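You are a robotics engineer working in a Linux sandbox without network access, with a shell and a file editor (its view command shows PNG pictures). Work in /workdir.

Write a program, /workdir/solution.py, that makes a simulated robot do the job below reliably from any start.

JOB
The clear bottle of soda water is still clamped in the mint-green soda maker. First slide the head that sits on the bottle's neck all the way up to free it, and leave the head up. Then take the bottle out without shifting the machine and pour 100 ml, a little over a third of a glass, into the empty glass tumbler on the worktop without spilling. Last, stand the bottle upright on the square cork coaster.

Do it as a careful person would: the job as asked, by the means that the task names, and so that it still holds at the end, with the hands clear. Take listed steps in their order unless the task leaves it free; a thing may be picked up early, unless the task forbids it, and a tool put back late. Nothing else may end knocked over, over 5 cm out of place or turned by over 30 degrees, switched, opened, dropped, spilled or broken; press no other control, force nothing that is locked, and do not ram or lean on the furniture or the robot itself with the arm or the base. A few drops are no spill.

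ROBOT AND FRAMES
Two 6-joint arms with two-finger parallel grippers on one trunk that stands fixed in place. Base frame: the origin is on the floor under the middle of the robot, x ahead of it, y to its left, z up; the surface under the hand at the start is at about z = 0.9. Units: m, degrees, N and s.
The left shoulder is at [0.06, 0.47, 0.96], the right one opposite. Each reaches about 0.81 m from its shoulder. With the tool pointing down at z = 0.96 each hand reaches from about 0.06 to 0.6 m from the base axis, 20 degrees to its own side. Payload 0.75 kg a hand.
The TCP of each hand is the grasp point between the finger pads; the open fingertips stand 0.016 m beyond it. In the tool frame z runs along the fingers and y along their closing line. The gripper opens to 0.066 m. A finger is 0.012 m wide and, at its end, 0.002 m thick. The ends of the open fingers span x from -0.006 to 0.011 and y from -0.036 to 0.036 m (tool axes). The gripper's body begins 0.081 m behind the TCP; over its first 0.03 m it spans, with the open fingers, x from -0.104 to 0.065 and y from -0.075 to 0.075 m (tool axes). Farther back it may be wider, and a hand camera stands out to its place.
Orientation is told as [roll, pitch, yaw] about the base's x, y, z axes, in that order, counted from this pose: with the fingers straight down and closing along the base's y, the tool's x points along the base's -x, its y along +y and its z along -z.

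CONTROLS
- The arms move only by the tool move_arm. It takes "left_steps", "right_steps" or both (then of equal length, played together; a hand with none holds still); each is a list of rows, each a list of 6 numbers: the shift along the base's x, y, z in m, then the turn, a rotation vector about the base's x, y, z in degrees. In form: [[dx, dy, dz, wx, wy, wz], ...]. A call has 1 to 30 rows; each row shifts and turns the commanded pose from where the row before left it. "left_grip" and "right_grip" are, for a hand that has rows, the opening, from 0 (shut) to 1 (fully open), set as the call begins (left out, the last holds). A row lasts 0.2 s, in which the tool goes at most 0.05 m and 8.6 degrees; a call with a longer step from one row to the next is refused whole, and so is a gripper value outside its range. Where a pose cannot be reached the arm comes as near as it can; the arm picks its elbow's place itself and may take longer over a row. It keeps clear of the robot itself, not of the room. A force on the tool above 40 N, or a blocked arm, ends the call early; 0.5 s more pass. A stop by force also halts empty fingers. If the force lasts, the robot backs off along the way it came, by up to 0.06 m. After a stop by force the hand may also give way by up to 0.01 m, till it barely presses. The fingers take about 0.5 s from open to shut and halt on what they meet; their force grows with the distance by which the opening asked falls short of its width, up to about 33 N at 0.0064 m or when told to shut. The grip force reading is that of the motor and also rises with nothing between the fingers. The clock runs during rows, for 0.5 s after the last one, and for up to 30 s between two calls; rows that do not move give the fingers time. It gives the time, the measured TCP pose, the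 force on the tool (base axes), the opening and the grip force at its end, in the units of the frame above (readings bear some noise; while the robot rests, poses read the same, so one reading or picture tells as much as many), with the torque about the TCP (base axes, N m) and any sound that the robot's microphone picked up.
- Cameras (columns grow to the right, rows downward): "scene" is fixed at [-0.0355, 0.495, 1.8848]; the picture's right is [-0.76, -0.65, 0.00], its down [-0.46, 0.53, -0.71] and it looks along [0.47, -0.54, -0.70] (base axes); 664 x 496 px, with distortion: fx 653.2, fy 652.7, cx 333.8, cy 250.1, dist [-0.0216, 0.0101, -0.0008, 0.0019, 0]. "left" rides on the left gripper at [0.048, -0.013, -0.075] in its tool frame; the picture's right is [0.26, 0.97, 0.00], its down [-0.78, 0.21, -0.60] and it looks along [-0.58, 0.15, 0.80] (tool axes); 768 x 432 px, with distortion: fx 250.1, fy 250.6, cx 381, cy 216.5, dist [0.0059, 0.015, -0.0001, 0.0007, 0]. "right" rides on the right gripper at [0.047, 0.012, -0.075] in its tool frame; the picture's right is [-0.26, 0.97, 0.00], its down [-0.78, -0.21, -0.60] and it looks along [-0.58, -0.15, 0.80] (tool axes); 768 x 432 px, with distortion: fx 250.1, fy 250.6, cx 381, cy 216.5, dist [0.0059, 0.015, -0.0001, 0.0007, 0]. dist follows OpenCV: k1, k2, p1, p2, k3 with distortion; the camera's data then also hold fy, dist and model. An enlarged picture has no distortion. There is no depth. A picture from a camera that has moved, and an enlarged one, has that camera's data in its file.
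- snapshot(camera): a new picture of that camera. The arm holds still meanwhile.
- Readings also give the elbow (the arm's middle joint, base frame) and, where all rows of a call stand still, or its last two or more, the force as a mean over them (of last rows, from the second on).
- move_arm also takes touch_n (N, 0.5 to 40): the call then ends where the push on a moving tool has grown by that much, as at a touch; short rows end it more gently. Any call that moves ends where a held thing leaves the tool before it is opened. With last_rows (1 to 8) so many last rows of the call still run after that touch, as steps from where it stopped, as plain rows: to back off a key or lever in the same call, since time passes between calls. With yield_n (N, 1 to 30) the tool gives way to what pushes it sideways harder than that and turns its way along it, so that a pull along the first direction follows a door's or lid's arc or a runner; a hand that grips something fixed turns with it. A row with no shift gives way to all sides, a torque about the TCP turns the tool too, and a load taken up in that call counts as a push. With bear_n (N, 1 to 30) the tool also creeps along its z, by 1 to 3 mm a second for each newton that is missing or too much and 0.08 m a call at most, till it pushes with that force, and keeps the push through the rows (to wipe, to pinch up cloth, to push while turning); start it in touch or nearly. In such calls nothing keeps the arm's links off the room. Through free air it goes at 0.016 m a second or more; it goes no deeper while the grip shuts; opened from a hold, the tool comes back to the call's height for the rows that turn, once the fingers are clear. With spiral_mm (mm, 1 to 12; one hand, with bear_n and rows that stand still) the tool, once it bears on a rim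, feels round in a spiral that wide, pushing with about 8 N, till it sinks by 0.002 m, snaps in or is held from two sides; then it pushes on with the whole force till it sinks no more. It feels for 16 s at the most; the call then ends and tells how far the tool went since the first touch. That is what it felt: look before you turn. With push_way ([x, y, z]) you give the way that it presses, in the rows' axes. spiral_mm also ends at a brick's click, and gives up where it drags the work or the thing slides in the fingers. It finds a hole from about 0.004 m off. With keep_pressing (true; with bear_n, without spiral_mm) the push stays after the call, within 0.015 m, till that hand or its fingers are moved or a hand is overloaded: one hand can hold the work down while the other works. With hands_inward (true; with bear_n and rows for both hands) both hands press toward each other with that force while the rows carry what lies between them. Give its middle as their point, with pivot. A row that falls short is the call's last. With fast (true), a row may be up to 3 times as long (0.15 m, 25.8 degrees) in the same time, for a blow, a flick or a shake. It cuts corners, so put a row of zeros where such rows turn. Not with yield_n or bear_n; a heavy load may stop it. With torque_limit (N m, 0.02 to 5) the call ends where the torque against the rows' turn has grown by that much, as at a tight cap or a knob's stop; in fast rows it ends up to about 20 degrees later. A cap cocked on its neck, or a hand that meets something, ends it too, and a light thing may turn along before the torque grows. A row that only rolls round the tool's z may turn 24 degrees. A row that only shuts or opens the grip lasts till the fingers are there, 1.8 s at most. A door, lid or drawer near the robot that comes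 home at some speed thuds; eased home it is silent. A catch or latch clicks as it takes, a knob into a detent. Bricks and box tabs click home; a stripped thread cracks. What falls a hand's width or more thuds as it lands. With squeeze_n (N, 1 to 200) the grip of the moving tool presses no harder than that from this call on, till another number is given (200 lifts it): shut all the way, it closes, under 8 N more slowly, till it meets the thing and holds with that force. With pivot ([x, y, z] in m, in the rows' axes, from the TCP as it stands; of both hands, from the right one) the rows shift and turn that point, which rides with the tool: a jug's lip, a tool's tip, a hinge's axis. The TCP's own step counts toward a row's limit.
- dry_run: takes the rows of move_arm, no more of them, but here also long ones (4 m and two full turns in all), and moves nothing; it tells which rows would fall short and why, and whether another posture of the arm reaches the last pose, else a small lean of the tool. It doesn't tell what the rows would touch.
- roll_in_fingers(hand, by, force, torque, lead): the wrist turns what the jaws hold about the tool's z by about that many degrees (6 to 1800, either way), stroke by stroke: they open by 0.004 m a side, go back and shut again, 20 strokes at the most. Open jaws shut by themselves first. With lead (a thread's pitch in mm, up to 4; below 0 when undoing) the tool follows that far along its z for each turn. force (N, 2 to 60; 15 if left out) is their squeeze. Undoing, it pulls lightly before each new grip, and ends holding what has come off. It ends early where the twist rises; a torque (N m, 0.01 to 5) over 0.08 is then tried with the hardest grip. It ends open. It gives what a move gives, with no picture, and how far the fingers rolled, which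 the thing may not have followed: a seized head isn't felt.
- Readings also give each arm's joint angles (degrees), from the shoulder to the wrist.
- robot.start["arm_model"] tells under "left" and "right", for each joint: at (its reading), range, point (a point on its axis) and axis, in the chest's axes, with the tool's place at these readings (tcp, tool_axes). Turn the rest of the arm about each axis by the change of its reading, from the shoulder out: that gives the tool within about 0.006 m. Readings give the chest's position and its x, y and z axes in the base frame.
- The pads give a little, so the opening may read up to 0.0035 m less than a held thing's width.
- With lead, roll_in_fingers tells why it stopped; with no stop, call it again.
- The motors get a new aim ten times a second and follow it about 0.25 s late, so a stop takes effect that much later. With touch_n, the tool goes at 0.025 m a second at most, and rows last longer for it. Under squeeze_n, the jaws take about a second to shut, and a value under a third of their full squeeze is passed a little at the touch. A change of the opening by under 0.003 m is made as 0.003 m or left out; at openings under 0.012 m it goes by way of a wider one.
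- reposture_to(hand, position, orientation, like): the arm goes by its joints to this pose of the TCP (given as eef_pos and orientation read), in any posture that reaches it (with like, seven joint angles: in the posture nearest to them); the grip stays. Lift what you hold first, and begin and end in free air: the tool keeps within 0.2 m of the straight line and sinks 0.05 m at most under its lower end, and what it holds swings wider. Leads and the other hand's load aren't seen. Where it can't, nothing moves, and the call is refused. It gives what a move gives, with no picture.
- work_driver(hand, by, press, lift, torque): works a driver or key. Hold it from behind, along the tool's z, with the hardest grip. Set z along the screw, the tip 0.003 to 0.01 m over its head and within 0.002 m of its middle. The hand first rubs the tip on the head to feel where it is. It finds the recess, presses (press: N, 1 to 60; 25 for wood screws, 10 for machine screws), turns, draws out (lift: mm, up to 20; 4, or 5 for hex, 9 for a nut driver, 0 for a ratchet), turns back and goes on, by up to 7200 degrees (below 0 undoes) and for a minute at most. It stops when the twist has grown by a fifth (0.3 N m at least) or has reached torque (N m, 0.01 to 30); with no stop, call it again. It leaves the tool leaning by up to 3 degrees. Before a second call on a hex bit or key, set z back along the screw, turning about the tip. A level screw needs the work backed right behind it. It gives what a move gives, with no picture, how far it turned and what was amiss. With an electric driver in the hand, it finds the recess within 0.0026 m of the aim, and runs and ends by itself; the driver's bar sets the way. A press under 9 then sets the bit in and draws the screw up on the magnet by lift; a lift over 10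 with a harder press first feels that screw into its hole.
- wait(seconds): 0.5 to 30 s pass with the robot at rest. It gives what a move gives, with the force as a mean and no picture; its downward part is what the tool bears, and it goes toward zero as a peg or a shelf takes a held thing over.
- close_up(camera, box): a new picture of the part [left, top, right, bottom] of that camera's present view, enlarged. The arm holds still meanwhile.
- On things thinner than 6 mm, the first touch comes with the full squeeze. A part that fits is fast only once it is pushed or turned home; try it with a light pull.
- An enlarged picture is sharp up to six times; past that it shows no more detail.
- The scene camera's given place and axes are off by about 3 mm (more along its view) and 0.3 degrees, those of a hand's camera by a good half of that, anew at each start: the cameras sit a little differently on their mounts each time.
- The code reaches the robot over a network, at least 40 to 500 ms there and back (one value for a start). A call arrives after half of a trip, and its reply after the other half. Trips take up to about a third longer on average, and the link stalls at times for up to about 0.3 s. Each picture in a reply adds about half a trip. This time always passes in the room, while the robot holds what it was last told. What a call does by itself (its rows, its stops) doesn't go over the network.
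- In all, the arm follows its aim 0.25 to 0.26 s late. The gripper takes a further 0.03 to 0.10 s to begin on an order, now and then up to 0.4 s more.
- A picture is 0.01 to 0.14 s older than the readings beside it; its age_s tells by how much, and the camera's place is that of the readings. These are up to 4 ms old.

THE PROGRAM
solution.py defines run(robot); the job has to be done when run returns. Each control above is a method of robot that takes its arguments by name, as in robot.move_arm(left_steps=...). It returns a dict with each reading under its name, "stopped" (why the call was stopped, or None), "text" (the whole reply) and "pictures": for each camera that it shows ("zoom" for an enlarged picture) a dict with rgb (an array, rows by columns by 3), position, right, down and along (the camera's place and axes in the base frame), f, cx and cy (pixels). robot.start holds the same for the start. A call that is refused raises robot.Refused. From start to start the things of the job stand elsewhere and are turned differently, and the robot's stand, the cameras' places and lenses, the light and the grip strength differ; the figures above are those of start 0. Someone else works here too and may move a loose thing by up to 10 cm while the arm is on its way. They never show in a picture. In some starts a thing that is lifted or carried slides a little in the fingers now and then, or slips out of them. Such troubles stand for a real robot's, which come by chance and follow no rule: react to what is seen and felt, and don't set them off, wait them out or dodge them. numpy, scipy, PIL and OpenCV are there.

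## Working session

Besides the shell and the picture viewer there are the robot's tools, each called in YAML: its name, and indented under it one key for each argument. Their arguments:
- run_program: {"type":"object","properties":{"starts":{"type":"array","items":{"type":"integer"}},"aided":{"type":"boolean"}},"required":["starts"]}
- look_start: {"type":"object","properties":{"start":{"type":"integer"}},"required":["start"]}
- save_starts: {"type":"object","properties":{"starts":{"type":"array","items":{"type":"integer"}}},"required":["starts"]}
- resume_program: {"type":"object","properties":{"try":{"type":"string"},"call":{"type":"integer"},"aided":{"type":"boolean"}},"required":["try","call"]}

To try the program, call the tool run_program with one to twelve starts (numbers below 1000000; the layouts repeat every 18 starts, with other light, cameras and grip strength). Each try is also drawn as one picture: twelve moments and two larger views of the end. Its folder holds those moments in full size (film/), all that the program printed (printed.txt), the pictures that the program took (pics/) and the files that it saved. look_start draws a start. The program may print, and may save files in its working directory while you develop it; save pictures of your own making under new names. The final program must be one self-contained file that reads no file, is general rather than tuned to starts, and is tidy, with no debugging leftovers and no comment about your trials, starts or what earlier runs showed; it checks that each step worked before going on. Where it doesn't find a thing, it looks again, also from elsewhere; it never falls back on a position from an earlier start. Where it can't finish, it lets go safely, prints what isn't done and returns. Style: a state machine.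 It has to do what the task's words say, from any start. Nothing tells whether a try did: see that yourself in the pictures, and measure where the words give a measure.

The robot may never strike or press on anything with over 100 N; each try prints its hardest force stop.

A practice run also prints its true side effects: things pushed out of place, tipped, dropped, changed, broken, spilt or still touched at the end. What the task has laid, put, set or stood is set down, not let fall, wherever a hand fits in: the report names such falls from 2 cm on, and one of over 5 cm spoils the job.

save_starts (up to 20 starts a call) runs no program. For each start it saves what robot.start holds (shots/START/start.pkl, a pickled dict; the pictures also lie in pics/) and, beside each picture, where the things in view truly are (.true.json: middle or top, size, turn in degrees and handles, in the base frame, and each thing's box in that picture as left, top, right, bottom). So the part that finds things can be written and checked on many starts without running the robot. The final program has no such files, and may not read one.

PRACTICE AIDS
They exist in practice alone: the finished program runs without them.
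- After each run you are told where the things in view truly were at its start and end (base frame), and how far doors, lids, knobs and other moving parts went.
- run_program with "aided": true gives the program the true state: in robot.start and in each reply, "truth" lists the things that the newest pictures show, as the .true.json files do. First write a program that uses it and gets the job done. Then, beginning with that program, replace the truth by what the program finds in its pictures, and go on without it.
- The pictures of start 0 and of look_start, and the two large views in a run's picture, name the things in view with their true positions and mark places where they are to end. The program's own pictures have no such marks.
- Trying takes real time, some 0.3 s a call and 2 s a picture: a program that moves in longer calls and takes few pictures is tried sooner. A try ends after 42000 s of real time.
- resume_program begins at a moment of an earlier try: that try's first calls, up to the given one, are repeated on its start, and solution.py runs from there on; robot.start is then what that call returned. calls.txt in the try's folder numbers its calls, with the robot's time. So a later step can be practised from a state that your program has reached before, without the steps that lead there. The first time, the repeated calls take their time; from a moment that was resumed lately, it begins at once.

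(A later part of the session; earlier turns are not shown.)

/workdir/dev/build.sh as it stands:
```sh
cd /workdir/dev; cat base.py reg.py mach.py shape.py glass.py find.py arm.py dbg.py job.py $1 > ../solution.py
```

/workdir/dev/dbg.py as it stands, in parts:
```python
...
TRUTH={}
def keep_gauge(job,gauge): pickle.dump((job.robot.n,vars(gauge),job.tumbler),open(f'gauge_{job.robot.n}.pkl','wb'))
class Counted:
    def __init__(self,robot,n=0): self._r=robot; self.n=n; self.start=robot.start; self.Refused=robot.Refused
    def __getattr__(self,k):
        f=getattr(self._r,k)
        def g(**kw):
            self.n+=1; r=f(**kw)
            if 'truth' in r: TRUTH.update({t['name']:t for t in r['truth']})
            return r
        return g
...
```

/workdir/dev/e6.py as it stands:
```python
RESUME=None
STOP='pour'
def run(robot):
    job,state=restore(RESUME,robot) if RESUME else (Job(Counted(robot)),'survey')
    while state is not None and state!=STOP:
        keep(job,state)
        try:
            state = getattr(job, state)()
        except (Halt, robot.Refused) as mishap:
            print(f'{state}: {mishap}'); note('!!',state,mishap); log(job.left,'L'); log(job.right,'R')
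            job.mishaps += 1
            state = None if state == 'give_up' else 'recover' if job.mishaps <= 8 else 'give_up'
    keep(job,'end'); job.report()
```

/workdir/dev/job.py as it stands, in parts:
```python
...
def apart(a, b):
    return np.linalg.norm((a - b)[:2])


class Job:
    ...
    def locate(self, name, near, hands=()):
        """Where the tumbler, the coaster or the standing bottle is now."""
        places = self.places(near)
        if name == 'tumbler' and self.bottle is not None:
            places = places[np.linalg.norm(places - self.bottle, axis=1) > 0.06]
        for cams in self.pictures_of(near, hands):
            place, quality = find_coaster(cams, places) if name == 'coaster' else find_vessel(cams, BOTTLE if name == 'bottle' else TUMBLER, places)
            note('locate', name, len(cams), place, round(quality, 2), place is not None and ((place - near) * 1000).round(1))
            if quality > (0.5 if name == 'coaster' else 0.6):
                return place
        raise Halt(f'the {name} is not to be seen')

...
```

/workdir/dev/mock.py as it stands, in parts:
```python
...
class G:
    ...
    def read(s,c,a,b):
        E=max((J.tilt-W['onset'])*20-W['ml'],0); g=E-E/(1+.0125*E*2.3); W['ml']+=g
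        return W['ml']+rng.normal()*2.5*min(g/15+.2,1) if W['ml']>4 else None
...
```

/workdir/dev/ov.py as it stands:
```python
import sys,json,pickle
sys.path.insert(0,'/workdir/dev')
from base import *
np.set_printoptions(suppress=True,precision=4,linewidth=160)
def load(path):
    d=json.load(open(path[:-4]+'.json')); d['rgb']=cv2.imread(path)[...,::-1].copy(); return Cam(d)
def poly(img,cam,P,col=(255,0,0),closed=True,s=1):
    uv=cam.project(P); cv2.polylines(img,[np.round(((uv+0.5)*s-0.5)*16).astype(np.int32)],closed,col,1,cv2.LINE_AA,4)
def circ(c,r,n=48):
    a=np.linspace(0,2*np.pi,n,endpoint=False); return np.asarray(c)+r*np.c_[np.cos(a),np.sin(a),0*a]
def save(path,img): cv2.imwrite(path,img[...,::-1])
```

```bash
cd /workdir; cat dev/shape.py dev/glass.py dev/find.py dev/lg.sh dev/lib.py
```

```text
BOTTLE = np.array([(0.0, 0.0375), (0.118, 0.0375), (0.169, 0.0173), (0.189, 0.0173)])     # height, radius
TUMBLER = np.array([(0.0, 0.028), (0.1, 0.034)])
TUMBLER_INSIDE = np.array([(0.009, 0.0257), (0.1, 0.0308)])
GRIP_HEIGHT = 0.1695        # of the TCP above the bottle's foot: low on the neck, so that the lip stands clear
GRIP_SHORT = 0.005          # by how much the TCP stays short of the neck's axis, where the fingers are narrow
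BOTTLE_WEIGHT = 3.2         # N
SEAT_HEIGHT = 0.016         # of the bottle's foot in the machine
COASTER_SIDE, COASTER_HEIGHT = 0.09, 0.005


def ring(radius, count=24):
    angles = np.linspace(0, 2 * np.pi, count, endpoint=False)
    return radius * np.c_[np.cos(angles), np.sin(angles), np.zeros(count)]


def lattice(low, high, pitch=0.02):
    return np.array(list(itertools.product(*[np.linspace(a, b, int((b - a) / pitch) + 2) for a, b in zip(low, high)])))


HAND_POINTS = np.vstack([lattice((-0.04, -0.075, -0.115), (0.065, 0.075, -0.075)),
                         lattice((-0.104, -0.04, -0.125), (-0.04, 0.04, -0.081)),
                         lattice((-0.045, -0.045, -0.24), (0.045, 0.045, -0.115), 0.03)])
BOTTLE_POINTS = np.vstack([ring(np.interp(h, *BOTTLE.T), 16) + h * UP for h in np.linspace(0, 0.189, 14)])


def hand_points(pose, hold=None):
    """Points all over the hand in this pose, and over the bottle that it holds."""
    points = pose[0] + HAND_POINTS @ pose[1].T
    return points if hold is None else np.vstack([points, hold.points(pose)])


def cylinder_distance(points, foot, height, radius):
    d = points - foot
    out = np.c_[np.hypot(d[:, 0], d[:, 1]) - radius, d[:, 2] - height]
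    return (np.linalg.norm(np.maximum(out, 0), axis=1) + np.minimum(out.max(1), 0)).min()


def machine_distance(points, machine):
    local = (points - machine.origin) @ machine.axes
    return min(np.linalg.norm(np.maximum(np.maximum(low - local, local - high), 0), axis=1).min() for low, high, _ in machine.parts())


class Hold:
    """How the bottle lies in a hand: its foot and axes in the tool frame."""

    def __init__(self, pose, foot, gap):
        p, R = pose
        self.foot, self.axes = (foot - p) @ R, R.T
        self.gap, self.slid = gap, 0.0

    def points(self, pose, local=BOTTLE_POINTS):
        p, R = pose
        return p + (self.foot + local @ self.axes.T) @ R.T

    def pose(self, place, R, local=np.zeros(3)):
        """The tool pose with these axes that has this point of the bottle at this place."""
        return place - R @ (self.foot + self.axes @ local), R


def gradients(cam, sigma):
    """The slopes of the picture's log brightness, to the right and downward."""
    level = np.log(cv2.GaussianBlur(cam.rgb.astype(np.float32).mean(2), (0, 0), sigma) + 25)
    return cv2.Sobel(level, cv2.CV_32F, 1, 0, scale=sigma / 8), cv2.Sobel(level, cv2.CV_32F, 0, 1, scale=sigma / 8)


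def edge_strength(slopes, uv, typical=0.006):
    """How much the picture changes across these curves (..., points, 2) rather than along them, from -1 to 1."""
    along = np.gradient(uv, axis=-2)
    along /= np.linalg.norm(along, axis=-1, keepdims=True) + 1e-9
    gx, gy = pick(slopes[0], uv), pick(slopes[1], uv)
    across, lengthwise = gx * along[..., 1] - gy * along[..., 0], gx * along[..., 0] + gy * along[..., 1]
    return np.nan_to_num((across ** 2 - 2 * lengthwise ** 2).clip(-across ** 2 - lengthwise ** 2) / (gx ** 2 + gy ** 2 + typical ** 2))


def climb(score, start, spans, rounds=4, count=7):
    """The best point of a batch score, sought on ever finer grids; and its score."""
    best, spans = np.array(start, float), np.array(spans, float)
    for _ in range(rounds):
        points = best + np.array(list(itertools.product(*[np.linspace(-s, s, count) if s else [0] for s in spans])))
        values = score(points)
        best, spans = points[values.argmax()], spans * 2.5 / (count - 1)
        count = 5
    return best, values.max()


def best_of(score, points):
    return points[np.concatenate([score(part) for part in np.array_split(points, len(points) // 2000 + 1)]).argmax()]


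def find_mouth(cam, pose):
    """The middle of the bottle's mouth between the fingers, in the tool frame, and how well its rim shows."""
    p, R = pose
    slopes = gradients(cam, 1.3)
    rims = np.array([ring(radius, 72)[:, [2, 0, 1]] for radius in (0.0173, 0.0153)])

    def score(middles):
        return edge_strength(slopes, cam.project(p + (middles[:, None, None] + rims) @ R.T)).mean((1, 2))
    grid = lattice((0.002, -0.004, -0.01), (0.025, 0.004, 0.014), 0.0008)
    coarse = np.concatenate([score(part) for part in np.array_split(grid, 8)])
    return max((climb(score, grid[i], [0.0006] * 3, 2, 5) for i in np.argsort(-coarse)[:25]), key=lambda fit: fit[1])


def arc(cam, middle, radius, start, stop, count):
    """Part of a level circle, by the angle from the side that faces the camera; as offsets from its middle."""
    near = unit((cam.pos - middle) * [1, 1, 0])
    angles = np.radians(np.linspace(start, stop, count))[:, None]
    return radius * (np.cos(angles) * near + np.sin(angles) * np.cross(UP, near))


def flanks(cam, foot, profile, count):
    """The two side lines of an upright vessel as this camera sees them; as offsets from its foot."""
    heights = np.linspace(profile[0, 0], profile[-1, 0], count)
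    radii = np.interp(heights, *profile.T)
    slopes = np.gradient(radii, heights)
    away = cam.pos - foot
    near = unit(away * [1, 1, 0])
    cosine = np.clip((radii + slopes * (away[2] - heights)) / (away @ near), -1, 1)
    return np.array([heights[:, None] * UP + radii[:, None] * (cosine[:, None] * near + side * np.sqrt(1 - cosine[:, None] ** 2) * np.cross(UP, near))
                     for side in (1, -1)])


def volume(level):
    """The millilitres that the tumbler holds up to this level."""
    floor, narrow = TUMBLER_INSIDE[0]
    wide = np.interp(level, *TUMBLER_INSIDE.T)
    return 1e6 * np.pi * (level - floor) * (narrow ** 2 + narrow * wide + wide ** 2) / 3


class Gauge:
    """Reads the water's level in close pictures of the tumbler, all taken from one place."""
    LEVELS = np.arange(0.009, 0.09, 0.00025)

    def __init__(self, cam, foot):
        height, radius = TUMBLER[-1]
        curves = np.array([*flanks(cam, foot, TUMBLER, 50), arc(cam, foot, TUMBLER[0, 1], -80, 80, 50),
                           height * UP + arc(cam, foot, radius, -90, 90, 50), height * UP + arc(cam, foot, radius, 90, 270, 50)])
        axes = np.array([unit(np.cross(UP, foot - cam.pos)), UP, unit(foot + 0.05 * UP - cam.pos)])
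        shift = np.zeros(3)
        for sigma, spans, count in ((2.5, (0.008, 0.005, 0.008), 17), (1.5, (0.001, 0.001, 0.004), 9)):
            slopes = gradients(cam, sigma)

            def score(shifts):
                return edge_strength(slopes, cam.project(foot + (shifts @ axes)[:, None, None] + curves)).mean((1, 2))
            shift, self.quality = climb(score, shift, spans, 2, count)
        self.foot = foot + shift @ axes
        self.outline = cam.project(self.foot + curves)
        halves = np.array([arc(cam, self.foot, 1, -75, 75, 60), arc(cam, self.foot, 1, 105, 255, 60)])
        levels = self.LEVELS[:, None, None, None]
        self.surfaces = cam.project(self.foot + levels * UP + np.interp(levels, *TUMBLER_INSIDE.T) * halves)
        self.before = np.maximum(edge_strength(slopes, self.surfaces, 0.008).mean(2), 0)

    def read(self, cam, least, most):
        """The millilitres within these bounds whose surface shows its near and far edge, or None."""
        slopes = gradients(cam, 1.5)
        note('outline', round(edge_strength(slopes, self.outline).mean() / self.quality, 2))
        if edge_strength(slopes, self.outline).mean() < 0.3 * self.quality:
            raise Halt('the tumbler is no longer in its place')
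        new = edge_strength(slopes, self.surfaces, 0.008).mean(2) - 0.7 * self.before
        total = (new + maximum_filter1d(new, 9, axis=0)).sum(1) / 2 + 0.3 * new[:, 0]
        amounts = volume(self.LEVELS)
        note('free peak', round(amounts[total.argmax()], 1), round(total.max(), 2))
        total[(amounts < least) | (amounts > most)] = 0
        return amounts[total.argmax()] if total.max() > 0.45 else None


def silhouettes(cam, feet, profile):
    """The outline of an upright vessel at each of these feet, as a closed chain of pixels."""
    heights = np.linspace(0, profile[-1, 0], int(profile[-1, 0] / 0.008))
    radii = np.interp(heights, *profile.T)
    away = cam.pos - feet
    edge = np.arccos(np.clip((radii + np.gradient(radii, heights) * (away[:, 2:] - heights)) / np.hypot(away[:, :1], away[:, 1:2]), -1, 1))
    bow = np.linspace(-1, 1, 12)[1:-1]
    angles = np.arctan2(away[:, 1:2], away[:, :1]) + np.hstack([edge[:, :1] * bow, edge, np.pi + (np.pi - edge[:, -1:]) * bow, -edge[:, ::-1]])
    heights = np.r_[0 * bow, heights, 0 * bow + heights[-1], heights[::-1]]
    radii = np.interp(heights, *profile.T)
    return cam.project(feet[:, None] + np.stack([radii * np.cos(angles), radii * np.sin(angles), heights + 0 * angles], -1))


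def find_vessel(cams, profile, feet):
    """Near which of these feet a clear vessel stands, known by its dim and greenish outline; and how well that shows."""
    def scorer(gap):
        images = []
        for cam in cams:
            sigma = 0.6 * gap * cam.K[0, 0] / np.linalg.norm(feet.mean(0) - cam.pos)
            colours = np.log(balanced(cam) + 10)
            pale = ((np.ptp(colours, axis=2) < 0.15) & (colours.min(2) > 4.1)).astype(np.float32)
            pale = cv2.erode(pale, np.ones((5, 5), np.uint8))
            images.append([cv2.GaussianBlur(image * pale, (0, 0), sigma) for image in (colours[..., 0], colours[..., 0] - colours[..., 1], 1)])

        def score(places):
            votes, voters = 0, 0
            for cam, (red, warmth, pale) in zip(cams, images):
                chains = silhouettes(cam, places, profile)
                along = np.roll(chains, -1, 1) - np.roll(chains, 1, 1)
                normals = along[..., ::-1] * [-1, 1] / (np.linalg.norm(along, axis=2, keepdims=True) + 1e-9)
                sides = chains + np.multiply.outer([-gap, gap], normals * cam.K[0, 0] / np.linalg.norm(places - cam.pos, axis=1)[:, None, None])
                share = np.nan_to_num(pick(pale, sides)) + 1e-6
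                dimmer, greener = (np.nan_to_num(np.diff(pick(image, sides) / share, axis=0)[0]) for image in (red, warmth))
                seen = (share.min(0) > 0.5) & (pick(pale, 0.7 * chains + 0.3 * chains.mean(1, keepdims=True)) > 0.5)
                votes = votes + (seen * np.minimum(np.tanh(dimmer / 0.1), np.tanh(greener / 0.01))).mean(1)
                voters = voters + seen.mean(1)
            return votes / (0.7 * voters + 0.3)
        return score
    coarse = scorer(0.004)
    foot, quality = climb(coarse, best_of(coarse, feet), (0.004, 0.004, 0), 1)
    return climb(scorer(0.002), foot, (0.004, 0.004, 0), 2, 9)[0], quality


def find_coaster(cams, places):
    """Near which of these places the cork square lies, and how well its outline shows."""
    side = np.c_[np.ones(8), np.linspace(-0.8, 0.8, 8), np.zeros(8)]
    square = np.vstack([side @ turn(UP, angle).T for angle in (0, 90, 180, 270)])
    places = places + COASTER_HEIGHT * UP
    views, likely = [], np.zeros(len(places), bool)
    for cam in cams:
        red, green, blue = np.moveaxis(np.log(balanced(cam)), 2, 0)
        cork = (np.clip((red - blue - 0.15) / 0.25, 0, 1) * (red - green < 0.42) * (red > 4)).astype(np.float32)
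        pale = (np.clip((0.25 - np.abs(red - blue)) / 0.15, 0, 1) * (red > 4)).astype(np.float32)
        scale = cam.K[0, 0] / np.linalg.norm(places.mean(0) - cam.pos)
        views.append((cam, cork, pale, scale))
        likely |= pick(cv2.GaussianBlur(cork, (0, 0), 0.015 * scale), cam.project(places)) > 0.25
    if not likely.any():
        return None, 0.0

    def scorer(gap):
        blurred = [[cv2.GaussianBlur(image, (0, 0), 0.4 * gap * scale) for image in (cork, pale)] for _, cork, pale, scale in views]

        def score(poses):
            outline = square @ Rot.from_rotvec(poses[:, 3:] * UP).as_matrix().transpose(0, 2, 1)
            inside, outside = (poses[:, None, :3] + outline * (COASTER_SIDE / 2 + offset) for offset in (-gap, gap))
            return sum(np.nan_to_num(pick(cork, cam.project(inside)) * pick(pale, cam.project(outside))).mean(1)
                       for cam, (cork, pale) in zip(cams, blurred))
        return score
    poses = np.vstack([np.c_[places[likely], np.full(likely.sum(), yaw)] for yaw in np.radians(np.arange(0, 90, 10))])
    pose, quality = climb(scorer(0.004), best_of(scorer(0.007), poses), (0.006, 0.006, 0, 0.15), 3)
    return pose[:3], quality
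# lg.sh dir [pattern]: compact log
sed -e 's/np.float64//g; s/np.int64//g; s/  */ /g; s/\[ /[/g; s/ \]/]/g; s/\. / /g; s/\.\]/]/g' $1/log.txt | grep -v "${3:-^$}" | grep "${2:-.}" | sed -e 's/ p=\[[^]]*\]//; s/ T=\[[^]]*\]//' | cut -c1-${W:-190}
import sys,glob,os; sys.path.insert(0,'/workdir/dev')
from ov import *
for f in ('reg','mach','shape','glass','find','arm'): exec(open(f'/workdir/dev/{f}.py').read())
def cam(d): c=Cam.__new__(Cam); c.__dict__.update(d); return c
```

```bash
cd /workdir; python - <<'E'
s=open('dev/job.py').read()
s=s.replace("""            if quality > (0.5 if name == 'coaster' else 0.6):
                return place
""","""            keep_cams(self, name, cams, near, places)
            if quality > (0.5 if name == 'coaster' else 0.6) or quality > 0.3 and apart(place, near) < 0.006:
                return place
""")
open('dev/job.py','w').write(s)
s=open('dev/dbg.py').read()
s=s.replace("class Counted:","def keep_cams(job,name,cams,near,places): pickle.dump((name,[vars(c) for c in cams],near,places,dict(TRUTH)),open(f'cams_{job.robot.n}_{name}.pkl','wb'))\nclass Counted:")
open('dev/dbg.py','w').write(s)
E
sed -i "s/^STOP=.*/STOP=None/" dev/e6.py; sh dev/build.sh e6.py; head -30 dev/mock.py; df -h /workdir | tail -1; nproc
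```

```text
import sys; sys.path.insert(0,'/workdir')
import solution as S, json, pickle, time
from solution import *
class Rb:
    Refused=KeyError
LOG=[]
S.note=lambda *a:LOG.append(' '.join(map(str,a))); S.log=lambda *a:None; S.keep_gauge=lambda *a:None
def follow(self,path,free=True,**o):
    self.q=path[-1]; self.minq3=min(getattr(self,'minq3',999),min(q[2] for q in path))
    if 'grip' in o: self.send([],grip=o['grip'])
def send(self,aims,grip=None,**o):
    if grip is not None: self.gap=0.066 if grip else 0.034
def roll(self,d,rate,rest=0): self.q=self.q+[0,0,0,0,0,d]
Arm.follow,Arm.send,Arm.roll=follow,send,roll; Arm.look=lambda s,w:None
S.fit_machine=lambda c,m,**k:(m,np.array([50,50,50]))
class G:
    quality=1
    def __init__(s,c,f): s.foot=f; s.E=0; s.last=0
    def read(s,c,a,b):
        E=max((J.tilt-W['onset'])*20-W['ml'],0); g=E-E/(1+.0125*E*2.3); W['ml']+=g
        return W['ml']+rng.normal()*2.5*min(g/15+.2,1) if W['ml']>4 else None
S.Gauge=G
class M(Job):
    def zoom(s,*a): pass
    def glimpse(s): pass
    def head_lift(s): return 0.055
    def push_head_up(s):
        s.left.assume(s.machine.at([-0.107,-0.034,0.27]),tool_axes(-12,-16,270),[52,-12,132,-137,62,-130]); return 0.055
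    def locate(s,name,near,hands=()): return near if name=='bottle' else W[name]
mode=sys.argv[2] if len(sys.argv)>2 else None; bad=0
/dev/vda        252G  4.0G   78G   5% /
2
```

run_program:
  starts: [2,4,6,7,8,10,13,15,16]
  aided: true

```text
start 2: the program ran to its end; ended at 142 s after 76 calls; force stops 9, the hardest at 40 N; side effects: none; picture: runs/026_start2/film.png
truly, at the start (base frame, m): soda maker head middle [0.511, 0.25, 1.139], slid to 0.055 (shut 0.0, open 0.055); soda bottle middle [0.511, 0.265, 1.01], turned 90.0 degrees; tumbler middle [0.428, 0.03, 0.95], turned -2.0 degrees; cork coaster middle [0.389, -0.271, 0.902], turned 58.0 degrees; kitchen scale tare button middle [0.374, 0.355, 0.919], slid to -0.0 (shut 0.0, open 0.002); kitchen scale middle [0.46, 0.41, 0.909], turned -90.0 degrees; sandwich press switch middle [0.529, -0.66, 0.928], turned to -7.0 degrees (shut -7.0, open 7.0); sandwich press plate middle [0.643, -0.55, 0.993], turned to -0.0 degrees (shut 0.0, open 100.0); soda gas button middle [0.511, 0.15, 1.234], slid to -0.0 (shut 0.0, open 0.003); soda maker middle [0.511, 0.215, 1.065], turned -180.0 degrees; stand mixer beater middle [0.55, 0.8, 1.031], turned to 0.0 degrees (shut 0.0, open 180.0); mixer bowl middle [0.55, 0.782, 1.016], turned -90.0 degrees; sandwich press middle [0.666, -0.55, 0.934], turned -90.0 degrees
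truly, at the end (base frame, m): soda maker head middle [0.56, 0.234, 1.193], slid to 0.0002 (shut 0.0, open 0.055); soda bottle middle [0.564, 0.248, 1.01], turned 75.0 degrees; tumbler middle [0.428, 0.03, 0.95], turned -2.0 degrees; cork coaster middle [0.389, -0.271, 0.902], turned 58.0 degrees; soda gas button middle [0.534, 0.137, 1.234], slid to -0.0 (shut 0.0, open 0.003); soda maker middle [0.551, 0.2, 1.065], turned 165.0 degrees; kitchen scale tare button middle [0.374, 0.356, 0.919], slid to -0.0 (shut 0.0, open 0.002); kitchen scale middle [0.46, 0.411, 0.909], turned -90.0 degrees; slow cooker lid middle [0.673, -0.1, 1.105], turned -90.0 degrees; slow cooker heat dial middle [0.543, -0.1, 0.952], turned to 210.0 degrees (shut 210.0, open 0.0); lid middle [0.75, 0.27, 1.034], turned -90.0 degrees; lid middle [0.75, 0.39, 1.034], turned -90.0 degrees; flakes jar middle [0.75, 0.27, 0.969], turned -90.0 degrees; slow cooker middle [0.673, -0.1, 0.99], turned -90.0 degrees; lentils jar middle [0.75, 0.39, 0.969], turned -90.0 degrees; napkin drawer middle [0.498, 0.19, 0.749], slid to 0.0 (shut 0.0, open 0.35)
truly, parts that move: soda maker head slides from 0 (shut) to 55 (open) mm: 55 at the start, -0 to 55 on the way, 0.2 at the end; kitchen scale tare button slides from 0 (shut) to 2 (open) mm: -0 at the start, -0 to -0 on the way, -0 at the end; sandwich press switch turns from -7 (shut) to 7 (open) degrees: -7 at the start, -7 to -7 on the way, -7 at the end; sandwich press plate turns from 0 (shut) to 100 (open) degrees: -0 at the start, -0 to -0 on the way, -0 at the end; soda gas button slides from 0 (shut) to 3 (open) mm: -0 at the start, -0 to -0 on the way, -0 at the end; stand mixer beater turns from 0 (shut) to 180 (open) degrees: 0 at the start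, 0 to 0 on the way, 0 at the end; slow cooker heat dial turns from 210 (shut) to 0 (open) degrees: 210 at the start, 210 to 210 on the way, 210 at the end; napkin drawer slides from 0 (shut) to 350 (open) mm: 0 at the start, 0 to 0 on the way, 0 at the end
raise_head: the right arm was stopped: stopped in row 4 (right hand): the force on the tool passed its limit at 40 N (the readings are from after the stop); the commanded pose is now the measured one
raise_head: the right arm was stopped: stopped in row 3 (right hand): the force on the tool passed its limit at 40 N (the readings are from after the stop); the commanded pose is now the measured one
raise_head: the right arm was stopped: stopped in row 3 (right hand): the force on the tool passed its limit at 40 N (the readings are from after the stop); the commanded pose is now the measured one
raise_head: the right arm was stopped: stopped in row 3 (right hand): the force on the tool passed its limit at 40 N (the readings are from after the stop); the commanded pose is now the measured one
raise_head: the right arm was stopped: stopped in row 4 (right hand): the force on the tool passed its limit at 40 N (the readings are from after the stop); the commanded pose is now the measured one
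raise_head: the right arm was stopped: stopped in row 3 (right hand): the force on the tool passed its limit at 40 N (the readings are from after the stop); the commanded pose is now the measured one
raise_head: the right arm was stopped: stopped in row 3 (right hand): the force on the tool passed its limit at 40 N (the readings are from after the stop); the commanded pose is now the measured one
raise_head: the right arm was stopped: stopped in row 3 (right hand): the force on the tool passed its limit at 40 N (the readings are from after the stop); the commanded pose is now the measured one
raise_head: the right arm was stopped: stopped in row 3 (right hand): the force on the tool passed its limit at 40 N (the readings are from after the stop); the commanded pose is now the measured one
Not done: the head is not up; the bottle is not out of the machine; the tumbler holds 0 ml instead of 100; the bottle was not seen standing on the coaster.

start 4: the program ran to its end; ended at 246 s after 128 calls; force stops 0; side effects: none; picture: runs/026_start4/film.png
truly, at the start (base frame, m): soda maker head middle [0.511, 0.15, 1.139], slid to 0.055 (shut 0.0, open 0.055); soda bottle middle [0.511, 0.165, 1.01], turned 90.0 degrees; tumbler middle [0.467, -0.088, 0.95], turned -101.0 degrees; cork coaster middle [0.447, -0.219, 0.902], turned 129.0 degrees; kitchen scale tare button middle [0.374, 0.255, 0.919], slid to -0.0 (shut 0.0, open 0.002); kitchen scale middle [0.46, 0.31, 0.909], turned -90.0 degrees; stand mixer beater middle [0.55, 0.7, 1.031], turned to 0.0 degrees (shut 0.0, open 180.0); mixer bowl middle [0.55, 0.682, 1.016], turned -90.0 degrees; stand mixer head middle [0.631, 0.7, 1.186], turned to -0.0 degrees (shut 0.0, open 50.0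); slow cooker heat dial middle [0.543, -0.2, 0.952], turned to 210.0 degrees (shut 210.0, open 0.0); sandwich press plate middle [0.643, -0.65, 0.993], turned to -0.0 degrees (shut 0.0, open 100.0)
truly, at the end (base frame, m): soda maker head middle [0.51, 0.151, 1.194], slid to 0.0001 (shut 0.0, open 0.055); soda bottle middle [0.442, -0.206, 0.999], turned 54.0 degrees; tumbler middle [0.467, -0.088, 0.95], turned -101.0 degrees; cork coaster middle [0.447, -0.219, 0.902], turned 129.0 degrees; kitchen scale tare button middle [0.374, 0.255, 0.919], slid to -0.0 (shut 0.0, open 0.002); kitchen scale middle [0.46, 0.311, 0.909], turned -90.0 degrees; slow cooker heat dial middle [0.543, -0.2, 0.952], turned to 210.0 degrees (shut 210.0, open 0.0); soda gas button middle [0.511, 0.051, 1.234], slid to -0.0 (shut 0.0, open 0.003); soda maker middle [0.511, 0.116, 1.065], turned -180.0 degrees; slow cooker lid middle [0.673, -0.2, 1.105], turned -90.0 degrees; slow cooker middle [0.673, -0.2, 0.99], turned -90.0 degrees
truly, parts that move: soda maker head slides from 0 (shut) to 55 (open) mm: 55 at the start, -0 to 55 on the way, 0.1 at the end; kitchen scale tare button slides from 0 (shut) to 2 (open) mm: -0 at the start, -0 to -0 on the way, -0 at the end; stand mixer beater turns from 0 (shut) to 180 (open) degrees: 0 at the start, 0 to 0 on the way, 0 at the end; stand mixer head turns from 0 (shut) to 50 (open) degrees: -0 at the start, -0 to -0 on the way, -0 at the end; slow cooker heat dial turns from 210 (shut) to 0 (open) degrees: 210 at the start, 210 to 210 on the way, 210 at the end; sandwich press plate turns from 0 (shut) to 100 (open) degrees: -0 at the start, -0 to -0 on the way, -0 at the end; soda gas button slides from 0 (shut) to 3 (open) mm: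 -0 at the start, -0 to -0 on the way, -0 at the end; napkin drawer slides from 0 (shut) to 350 (open) mm: 0 at the start, 0 to 0 on the way, 0 at the end
Done, with 107 ml in the tumbler.

start 6: the program ran to its end; ended at 267 s after 146 calls; force stops 1, the hardest at 40 N; side effects: none; picture: runs/026_start6/film.png
truly, at the start (base frame, m): soda maker head middle [0.561, 0.25, 1.139], slid to 0.055 (shut 0.0, open 0.055); soda bottle middle [0.561, 0.265, 1.01], turned 90.0 degrees; tumbler middle [0.431, 0.015, 0.95], turned -2.0 degrees; cork coaster middle [0.486, -0.134, 0.902], turned 55.0 degrees; kitchen scale middle [0.51, 0.41, 0.909], turned -90.0 degrees; sandwich press switch middle [0.579, -0.66, 0.928], turned to -7.0 degrees (shut -7.0, open 7.0); soda gas button middle [0.561, 0.15, 1.234], slid to -0.0 (shut 0.0, open 0.003); soda maker middle [0.561, 0.215, 1.065], turned -180.0 degrees; sandwich press plate middle [0.693, -0.55, 0.993], turned to -0.0 degrees (shut 0.0, open 100.0)
truly, at the end (base frame, m): soda maker head middle [0.562, 0.251, 1.194], slid to 0.0001 (shut 0.0, open 0.055); soda bottle middle [0.477, -0.133, 0.999], turned 60.0 degrees; tumbler middle [0.431, 0.015, 0.95], turned -2.0 degrees; cork coaster middle [0.486, -0.134, 0.902], turned 55.0 degrees; soda gas button middle [0.562, 0.151, 1.234], slid to -0.0 (shut 0.0, open 0.003); soda maker middle [0.562, 0.216, 1.065], turned -180.0 degrees; kitchen scale middle [0.51, 0.411, 0.909], turned -90.0 degrees; slow cooker heat dial middle [0.593, -0.1, 0.952], turned to 210.0 degrees (shut 210.0, open 0.0)
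truly, parts that move: soda maker head slides from 0 (shut) to 55 (open) mm: 55 at the start, -0 to 55 on the way, 0.1 at the end; sandwich press switch turns from -7 (shut) to 7 (open) degrees: -7 at the start, -7 to -7 on the way, -7 at the end; soda gas button slides from 0 (shut) to 3 (open) mm: -0 at the start, -0 to -0 on the way, -0 at the end; sandwich press plate turns from 0 (shut) to 100 (open) degrees: -0 at the start, -0 to -0 on the way, -0 at the end; slow cooker heat dial turns from 210 (shut) to 0 (open) degrees: 210 at the start, 210 to 210 on the way, 210 at the end; kitchen scale tare button slides from 0 (shut) to 2 (open) mm: -0 at the start, -0 to -0 on the way, -0 at the end; napkin drawer slides from 0 (shut) to 350 (open) mm: 0 at the start, 0 to 0 on the way, 0 at the end; whisk drawer slides from 0 (shut) to 350 (open) mm: 0 at the start, 0 to 0 on the way, 0 at the end
pick_up: the fingers did not shut on the bottle's neck
aim: the right arm was stopped: stopped in row 20 (right hand): the force on the tool passed its limit at 40 N (the readings are from after the stop); the commanded pose is now the measured one
Done, with 107 ml in the tumbler.

start 7: the program ran to its end; ended at 295 s after 146 calls; force stops 0; side effects: none; picture: runs/026_start7/film.png
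truly, at the start (base frame, m): soda maker head middle [0.561, 0.25, 1.139], slid to 0.055 (shut 0.0, open 0.055); soda bottle middle [0.561, 0.265, 1.01], turned 90.0 degrees; tumbler middle [0.517, -0.046, 0.95], turned -148.0 degrees; cork coaster middle [0.476, -0.201, 0.902], turned -36.0 degrees; kitchen scale middle [0.51, 0.41, 0.909], turned -90.0 degrees; sandwich press switch middle [0.579, -0.66, 0.928], turned to -7.0 degrees (shut -7.0, open 7.0); soda gas button middle [0.561, 0.15, 1.234], slid to -0.0 (shut 0.0, open 0.003); soda maker middle [0.561, 0.215, 1.065], turned -180.0 degrees; sandwich press plate middle [0.693, -0.55, 0.993], turned to -0.0 degrees (shut 0.0, open 100.0)
truly, at the end (base frame, m): soda maker head middle [0.559, 0.252, 1.194], slid to 0.0 (shut 0.0, open 0.055); soda bottle middle [0.475, -0.19, 0.999], turned 49.0 degrees; tumbler middle [0.517, -0.046, 0.95], turned -148.0 degrees; cork coaster middle [0.476, -0.201, 0.902], turned -36.0 degrees; soda gas button middle [0.561, 0.152, 1.234], slid to -0.0 (shut 0.0, open 0.003); soda maker middle [0.56, 0.217, 1.065], turned -179.0 degrees; kitchen scale middle [0.51, 0.412, 0.909], turned -89.0 degrees; slow cooker heat dial middle [0.593, -0.1, 0.952], turned to 210.0 degrees (shut 210.0, open 0.0)
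truly, parts that move: soda maker head slides from 0 (shut) to 55 (open) mm: 55 at the start, -0 to 55 on the way, 0 at the end; sandwich press switch turns from -7 (shut) to 7 (open) degrees: -7 at the start, -7 to -7 on the way, -7 at the end; soda gas button slides from 0 (shut) to 3 (open) mm: -0 at the start, -0 to -0 on the way, -0 at the end; sandwich press plate turns from 0 (shut) to 100 (open) degrees: -0 at the start, -0 to -0 on the way, -0 at the end; slow cooker heat dial turns from 210 (shut) to 0 (open) degrees: 210 at the start, 210 to 210 on the way, 210 at the end; kitchen scale tare button slides from 0 (shut) to 2 (open) mm: -0 at the start, -0 to -0 on the way, -0 at the end; napkin drawer slides from 0 (shut) to 350 (open) mm: 0 at the start, 0 to 0 on the way, 0 at the end; slow cooker wall switch turns from 0 (shut) to 18 (open) degrees: 18 at the start, 18 to 18 on the way, 18 at the end
pick_up: the fingers did not shut on the bottle's neck
aim: the tumbler is not where it stood
Done, with 93 ml in the tumbler.

start 8: the program ran to its end; ended at 250 s after 142 calls; force stops 0; side effects: none; picture: runs/026_start8/film.png
truly, at the start (base frame, m): soda maker head middle [0.561, 0.15, 1.139], slid to 0.055 (shut 0.0, open 0.055); soda bottle middle [0.561, 0.165, 1.01], turned 90.0 degrees; tumbler middle [0.421, -0.05, 0.95], turned 54.0 degrees; cork coaster middle [0.425, -0.249, 0.902], turned 143.0 degrees; kitchen scale tare button middle [0.424, 0.255, 0.919], slid to -0.0 (shut 0.0, open 0.002); kitchen scale middle [0.51, 0.31, 0.909], turned -90.0 degrees; stand mixer beater middle [0.6, 0.7, 1.031], turned to 0.0 degrees (shut 0.0, open 180.0); mixer bowl middle [0.6, 0.682, 1.016], turned -90.0 degrees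; stand mixer head middle [0.681, 0.7, 1.186], turned to -0.0 degrees (shut 0.0, open 50.0); slow cooker heat dial middle [0.593, -0.2, 0.952], turned to 210.0 degrees (shut 210.0, open 0.0)
truly, at the end (base frame, m): soda maker head middle [0.559, 0.152, 1.194], slid to 0.0001 (shut 0.0, open 0.055); soda bottle middle [0.428, -0.244, 0.999], turned 65.0 degrees; tumbler middle [0.421, -0.05, 0.95], turned 54.0 degrees; cork coaster middle [0.425, -0.249, 0.902], turned 143.0 degrees; kitchen scale tare button middle [0.425, 0.255, 0.919], slid to -0.0 (shut 0.0, open 0.002); kitchen scale middle [0.51, 0.312, 0.909], turned -89.0 degrees; soda gas button middle [0.561, 0.052, 1.234], slid to -0.0 (shut 0.0, open 0.003); soda maker middle [0.56, 0.117, 1.065], turned -178.0 degrees; slow cooker heat dial middle [0.593, -0.2, 0.952], turned to 210.0 degrees (shut 210.0, open 0.0); slow cooker lid middle [0.723, -0.2, 1.105], turned -90.0 degrees
truly, parts that move: soda maker head slides from 0 (shut) to 55 (open) mm: 55 at the start, 0 to 55 on the way, 0.1 at the end; kitchen scale tare button slides from 0 (shut) to 2 (open) mm: -0 at the start, -0 to -0 on the way, -0 at the end; stand mixer beater turns from 0 (shut) to 180 (open) degrees: 0 at the start, 0 to 0 on the way, 0 at the end; stand mixer head turns from 0 (shut) to 50 (open) degrees: -0 at the start, -0 to -0 on the way, -0 at the end; slow cooker heat dial turns from 210 (shut) to 0 (open) degrees: 210 at the start, 210 to 210 on the way, 210 at the end; soda gas button slides from 0 (shut) to 3 (open) mm: -0 at the start, -0 to -0 on the way, -0 at the end; napkin drawer slides from 0 (shut) to 350 (open) mm: 0 at the start, 0 to 0 on the way, 0 at the end
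aim: the tumbler is not to be seen
aim: the tumbler is not to be seen
aim: the tumbler is not to be seen
Done, with 102 ml in the tumbler.

start 10: the program ran to its end; ended at 314 s after 153 calls; force stops 2, the hardest at 54 N; side effects: none; picture: runs/026_start10/film.png
truly, at the start (base frame, m): soda maker head middle [0.561, 0.25, 1.139], slid to 0.055 (shut 0.0, open 0.055); soda bottle middle [0.561, 0.265, 1.01], turned 90.0 degrees; tumbler middle [0.441, 0.06, 0.95], turned -120.0 degrees; cork coaster middle [0.484, -0.124, 0.902], turned 131.0 degrees; kitchen scale tare button middle [0.424, 0.355, 0.919], slid to -0.0 (shut 0.0, open 0.002); kitchen scale middle [0.51, 0.41, 0.909], turned -90.0 degrees; sandwich press switch middle [0.579, -0.66, 0.928], turned to -7.0 degrees (shut -7.0, open 7.0); soda gas button middle [0.561, 0.15, 1.234], slid to -0.0 (shut 0.0, open 0.003); soda maker middle [0.561, 0.215, 1.065], turned -180.0 degrees; sandwich press plate middle [0.693, -0.55, 0.993], turned to -0.0 degrees (shut 0.0, open 100.0)
truly, at the end (base frame, m): soda maker head middle [0.561, 0.251, 1.194], slid to 0.0 (shut 0.0, open 0.055); soda bottle middle [0.487, -0.118, 0.999], turned 60.0 degrees; tumbler middle [0.441, 0.061, 0.95], turned -119.0 degrees; cork coaster middle [0.484, -0.124, 0.902], turned 131.0 degrees; kitchen scale tare button middle [0.424, 0.355, 0.919], slid to -0.0 (shut 0.0, open 0.002); soda gas button middle [0.562, 0.151, 1.234], slid to -0.0 (shut 0.0, open 0.003); soda maker middle [0.561, 0.216, 1.065], turned -179.0 degrees; kitchen scale middle [0.51, 0.411, 0.909], turned -90.0 degrees; slow cooker heat dial middle [0.593, -0.1, 0.952], turned to 210.0 degrees (shut 210.0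, open 0.0)
truly, parts that move: soda maker head slides from 0 (shut) to 55 (open) mm: 55 at the start, -0 to 55 on the way, 0 at the end; kitchen scale tare button slides from 0 (shut) to 2 (open) mm: -0 at the start, -0 to -0 on the way, -0 at the end; sandwich press switch turns from -7 (shut) to 7 (open) degrees: -7 at the start, -7 to -7 on the way, -7 at the end; soda gas button slides from 0 (shut) to 3 (open) mm: -0 at the start, -0 to -0 on the way, -0 at the end; sandwich press plate turns from 0 (shut) to 100 (open) degrees: -0 at the start, -0 to -0 on the way, -0 at the end; slow cooker heat dial turns from 210 (shut) to 0 (open) degrees: 210 at the start, 210 to 210 on the way, 210 at the end; napkin drawer slides from 0 (shut) to 350 (open) mm: 0 at the start, 0 to 0 on the way, 0 at the end; whisk drawer slides from 0 (shut) to 350 (open) mm: 0 at the start, 0 to 0 on the way, 0 at the end
pick_up: the fingers did not shut on the bottle's neck
aim: the right arm was stopped: stopped in row 10 (right hand): the force on the tool passed its limit at 48 N (the readings are from after the stop); the commanded pose is now the measured one
aim: the right arm was stopped: stopped in row 7 (right hand): the force on the tool passed its limit at 54 N (the readings are from after the stop); the commanded pose is now the measured one
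Done, with 98 ml in the tumbler.

start 13: the program ran to its end; ended at 262 s after 131 calls; force stops 0; side effects: none; picture: runs/026_start13/film.png
truly, at the start (base frame, m): soda maker head middle [0.511, 0.15, 1.139], slid to 0.055 (shut 0.0, open 0.055); soda bottle middle [0.511, 0.165, 1.01], turned 90.0 degrees; tumbler middle [0.419, -0.113, 0.95], turned 48.0 degrees; cork coaster middle [0.427, -0.368, 0.902], turned 101.0 degrees; kitchen scale tare button middle [0.374, 0.255, 0.919], slid to -0.0 (shut 0.0, open 0.002); kitchen scale middle [0.46, 0.31, 0.909], turned -90.0 degrees; stand mixer beater middle [0.55, 0.7, 1.031], turned to 0.0 degrees (shut 0.0, open 180.0); mixer bowl middle [0.55, 0.682, 1.016], turned -90.0 degrees; stand mixer head middle [0.631, 0.7, 1.186], turned to -0.0 degrees (shut 0.0, open 50.0); sandwich press plate middle [0.643, -0.65, 0.993], turned to -0.0 degrees (shut 0.0, open 100.0)
truly, at the end (base frame, m): soda maker head middle [0.511, 0.151, 1.194], slid to 0.0001 (shut 0.0, open 0.055); soda bottle middle [0.427, -0.362, 0.999], turned 41.0 degrees; tumbler middle [0.419, -0.113, 0.95], turned 48.0 degrees; cork coaster middle [0.427, -0.368, 0.902], turned 101.0 degrees; kitchen scale tare button middle [0.374, 0.256, 0.919], slid to -0.0 (shut 0.0, open 0.002); kitchen scale middle [0.46, 0.311, 0.909], turned -90.0 degrees; soda gas button middle [0.512, 0.051, 1.234], slid to -0.0 (shut 0.0, open 0.003); soda maker middle [0.511, 0.116, 1.065], turned -180.0 degrees; slow cooker heat dial middle [0.543, -0.2, 0.952], turned to 210.0 degrees (shut 210.0, open 0.0); slow cooker lid middle [0.673, -0.2, 1.105], turned -90.0 degrees; slow cooker middle [0.673, -0.2, 0.99], turned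 -90.0 degrees
truly, parts that move: soda maker head slides from 0 (shut) to 55 (open) mm: 55 at the start, -0 to 55 on the way, 0.1 at the end; kitchen scale tare button slides from 0 (shut) to 2 (open) mm: -0 at the start, -0 to -0 on the way, -0 at the end; stand mixer beater turns from 0 (shut) to 180 (open) degrees: 0 at the start, 0 to 0 on the way, 0 at the end; stand mixer head turns from 0 (shut) to 50 (open) degrees: -0 at the start, -0 to -0 on the way, -0 at the end; sandwich press plate turns from 0 (shut) to 100 (open) degrees: -0 at the start, -0 to -0 on the way, -0 at the end; soda gas button slides from 0 (shut) to 3 (open) mm: -0 at the start, -0 to -0 on the way, -0 at the end; slow cooker heat dial turns from 210 (shut) to 0 (open) degrees: 210 at the start, 210 to 210 on the way, 210 at the end; napkin drawer slides from 0 (shut) to 350 (open) mm: 0 at the start, 0 to 0 on the way, 0 at the end
Done, with 96 ml in the tumbler.

start 15: the program ran to its end; ended at 200 s after 123 calls; force stops 0; side effects: none; picture: runs/026_start15/film.png
truly, at the start (base frame, m): soda maker head middle [0.561, 0.15, 1.139], slid to 0.055 (shut 0.0, open 0.055); soda bottle middle [0.561, 0.165, 1.01], turned 90.0 degrees; tumbler middle [0.401, -0.006, 0.95], turned 135.0 degrees; cork coaster middle [0.407, -0.194, 0.902], turned 84.0 degrees; kitchen scale tare button middle [0.424, 0.255, 0.919], slid to -0.0 (shut 0.0, open 0.002); kitchen scale middle [0.51, 0.31, 0.909], turned -90.0 degrees; stand mixer beater middle [0.6, 0.7, 1.031], turned to 0.0 degrees (shut 0.0, open 180.0); mixer bowl middle [0.6, 0.682, 1.016], turned -90.0 degrees; stand mixer head middle [0.681, 0.7, 1.186], turned to -0.0 degrees (shut 0.0,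 open 50.0); slow cooker heat dial middle [0.593, -0.2, 0.952], turned to 210.0 degrees (shut 210.0, open 0.0)
truly, at the end (base frame, m): soda maker head middle [0.561, 0.151, 1.194], slid to 0.0 (shut 0.0, open 0.055); soda bottle middle [0.416, 0.104, 0.994], turned 86.0 degrees; tumbler middle [0.401, -0.006, 0.95], turned 135.0 degrees; cork coaster middle [0.407, -0.194, 0.902], turned 84.0 degrees; kitchen scale tare button middle [0.424, 0.255, 0.919], slid to -0.0 (shut 0.0, open 0.002); kitchen scale middle [0.51, 0.31, 0.909], turned -90.0 degrees; soda gas button middle [0.561, 0.05, 1.234], slid to -0.0 (shut 0.0, open 0.003); slow cooker heat dial middle [0.593, -0.2, 0.952], turned to 210.0 degrees (shut 210.0, open 0.0); soda maker middle [0.561, 0.115, 1.065], turned -180.0 degrees; slow cooker lid middle [0.723, -0.2, 1.105], turned -90.0 degrees
truly, parts that move: soda maker head slides from 0 (shut) to 55 (open) mm: 55 at the start, -0 to 55 on the way, 0 at the end; kitchen scale tare button slides from 0 (shut) to 2 (open) mm: -0 at the start, -0 to -0 on the way, -0 at the end; stand mixer beater turns from 0 (shut) to 180 (open) degrees: 0 at the start, 0 to 0 on the way, 0 at the end; stand mixer head turns from 0 (shut) to 50 (open) degrees: -0 at the start, -0 to -0 on the way, -0 at the end; slow cooker heat dial turns from 210 (shut) to 0 (open) degrees: 210 at the start, 210 to 210 on the way, 210 at the end; soda gas button slides from 0 (shut) to 3 (open) mm: -0 at the start, -0 to -0 on the way, -0 at the end; napkin drawer slides from 0 (shut) to 350 (open) mm: 0 at the start, 0 to 0 on the way, 0 at the end
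park: the tumbler is not to be seen
park: the tumbler is not to be seen
park: the tumbler is not to be seen
park: the tumbler is not to be seen
park: the tumbler is not to be seen
park: the tumbler is not to be seen
park: the tumbler is not to be seen
park: the tumbler is not to be seen
park: the tumbler is not to be seen
Not done: the tumbler holds 0 ml instead of 100; the bottle was not seen standing on the coaster.

start 16: the program ran to its end; ended at 225 s after 126 calls; force stops 0; side effects: none; picture: runs/026_start16/film.png
truly, at the start (base frame, m): soda maker head middle [0.561, 0.15, 1.139], slid to 0.055 (shut 0.0, open 0.055); soda bottle middle [0.561, 0.165, 1.01], turned 90.0 degrees; tumbler middle [0.443, 0.007, 0.95], turned -106.0 degrees; cork coaster middle [0.513, -0.292, 0.902], turned -167.0 degrees; kitchen scale tare button middle [0.424, 0.255, 0.919], slid to -0.0 (shut 0.0, open 0.002); kitchen scale middle [0.51, 0.31, 0.909], turned -90.0 degrees; stand mixer beater middle [0.6, 0.7, 1.031], turned to 0.0 degrees (shut 0.0, open 180.0); mixer bowl middle [0.6, 0.682, 1.016], turned -90.0 degrees; stand mixer head middle [0.681, 0.7, 1.186], turned to -0.0 degrees (shut 0.0, open 50.0)
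truly, at the end (base frame, m): soda maker head middle [0.562, 0.152, 1.194], slid to 0.0 (shut 0.0, open 0.055); soda bottle middle [0.516, -0.286, 0.999], turned 51.0 degrees; tumbler middle [0.443, 0.007, 0.95], turned -106.0 degrees; cork coaster middle [0.513, -0.292, 0.902], turned -167.0 degrees; kitchen scale tare button middle [0.424, 0.256, 0.919], slid to -0.0 (shut 0.0, open 0.002); kitchen scale middle [0.51, 0.311, 0.909], turned -90.0 degrees; soda gas button middle [0.562, 0.051, 1.234], slid to -0.0 (shut 0.0, open 0.003); soda maker middle [0.562, 0.116, 1.065], turned -180.0 degrees; slow cooker heat dial middle [0.593, -0.2, 0.952], turned to 210.0 degrees (shut 210.0, open 0.0); slow cooker lid middle [0.723, -0.2, 1.105], turned -90.0 degrees
truly, parts that move: soda maker head slides from 0 (shut) to 55 (open) mm: 55 at the start, -0 to 55 on the way, 0 at the end; kitchen scale tare button slides from 0 (shut) to 2 (open) mm: -0 at the start, -0 to -0 on the way, -0 at the end; stand mixer beater turns from 0 (shut) to 180 (open) degrees: 0 at the start, 0 to 0 on the way, 0 at the end; stand mixer head turns from 0 (shut) to 50 (open) degrees: -0 at the start, -0 to -0 on the way, -0 at the end; soda gas button slides from 0 (shut) to 3 (open) mm: -0 at the start, -0 to -0 on the way, -0 at the end; slow cooker heat dial turns from 210 (shut) to 0 (open) degrees: 210 at the start, 210 to 210 on the way, 210 at the end; napkin drawer slides from 0 (shut) to 350 (open) mm: 0 at the start, 0 to 0 on the way, 0 at the end; sandwich press plate turns from 0 (shut) to 100 (open) degrees: -0 at the start, -0 to -0 on the way, -0 at the end
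Done, with 103 ml in the tumbler.
```

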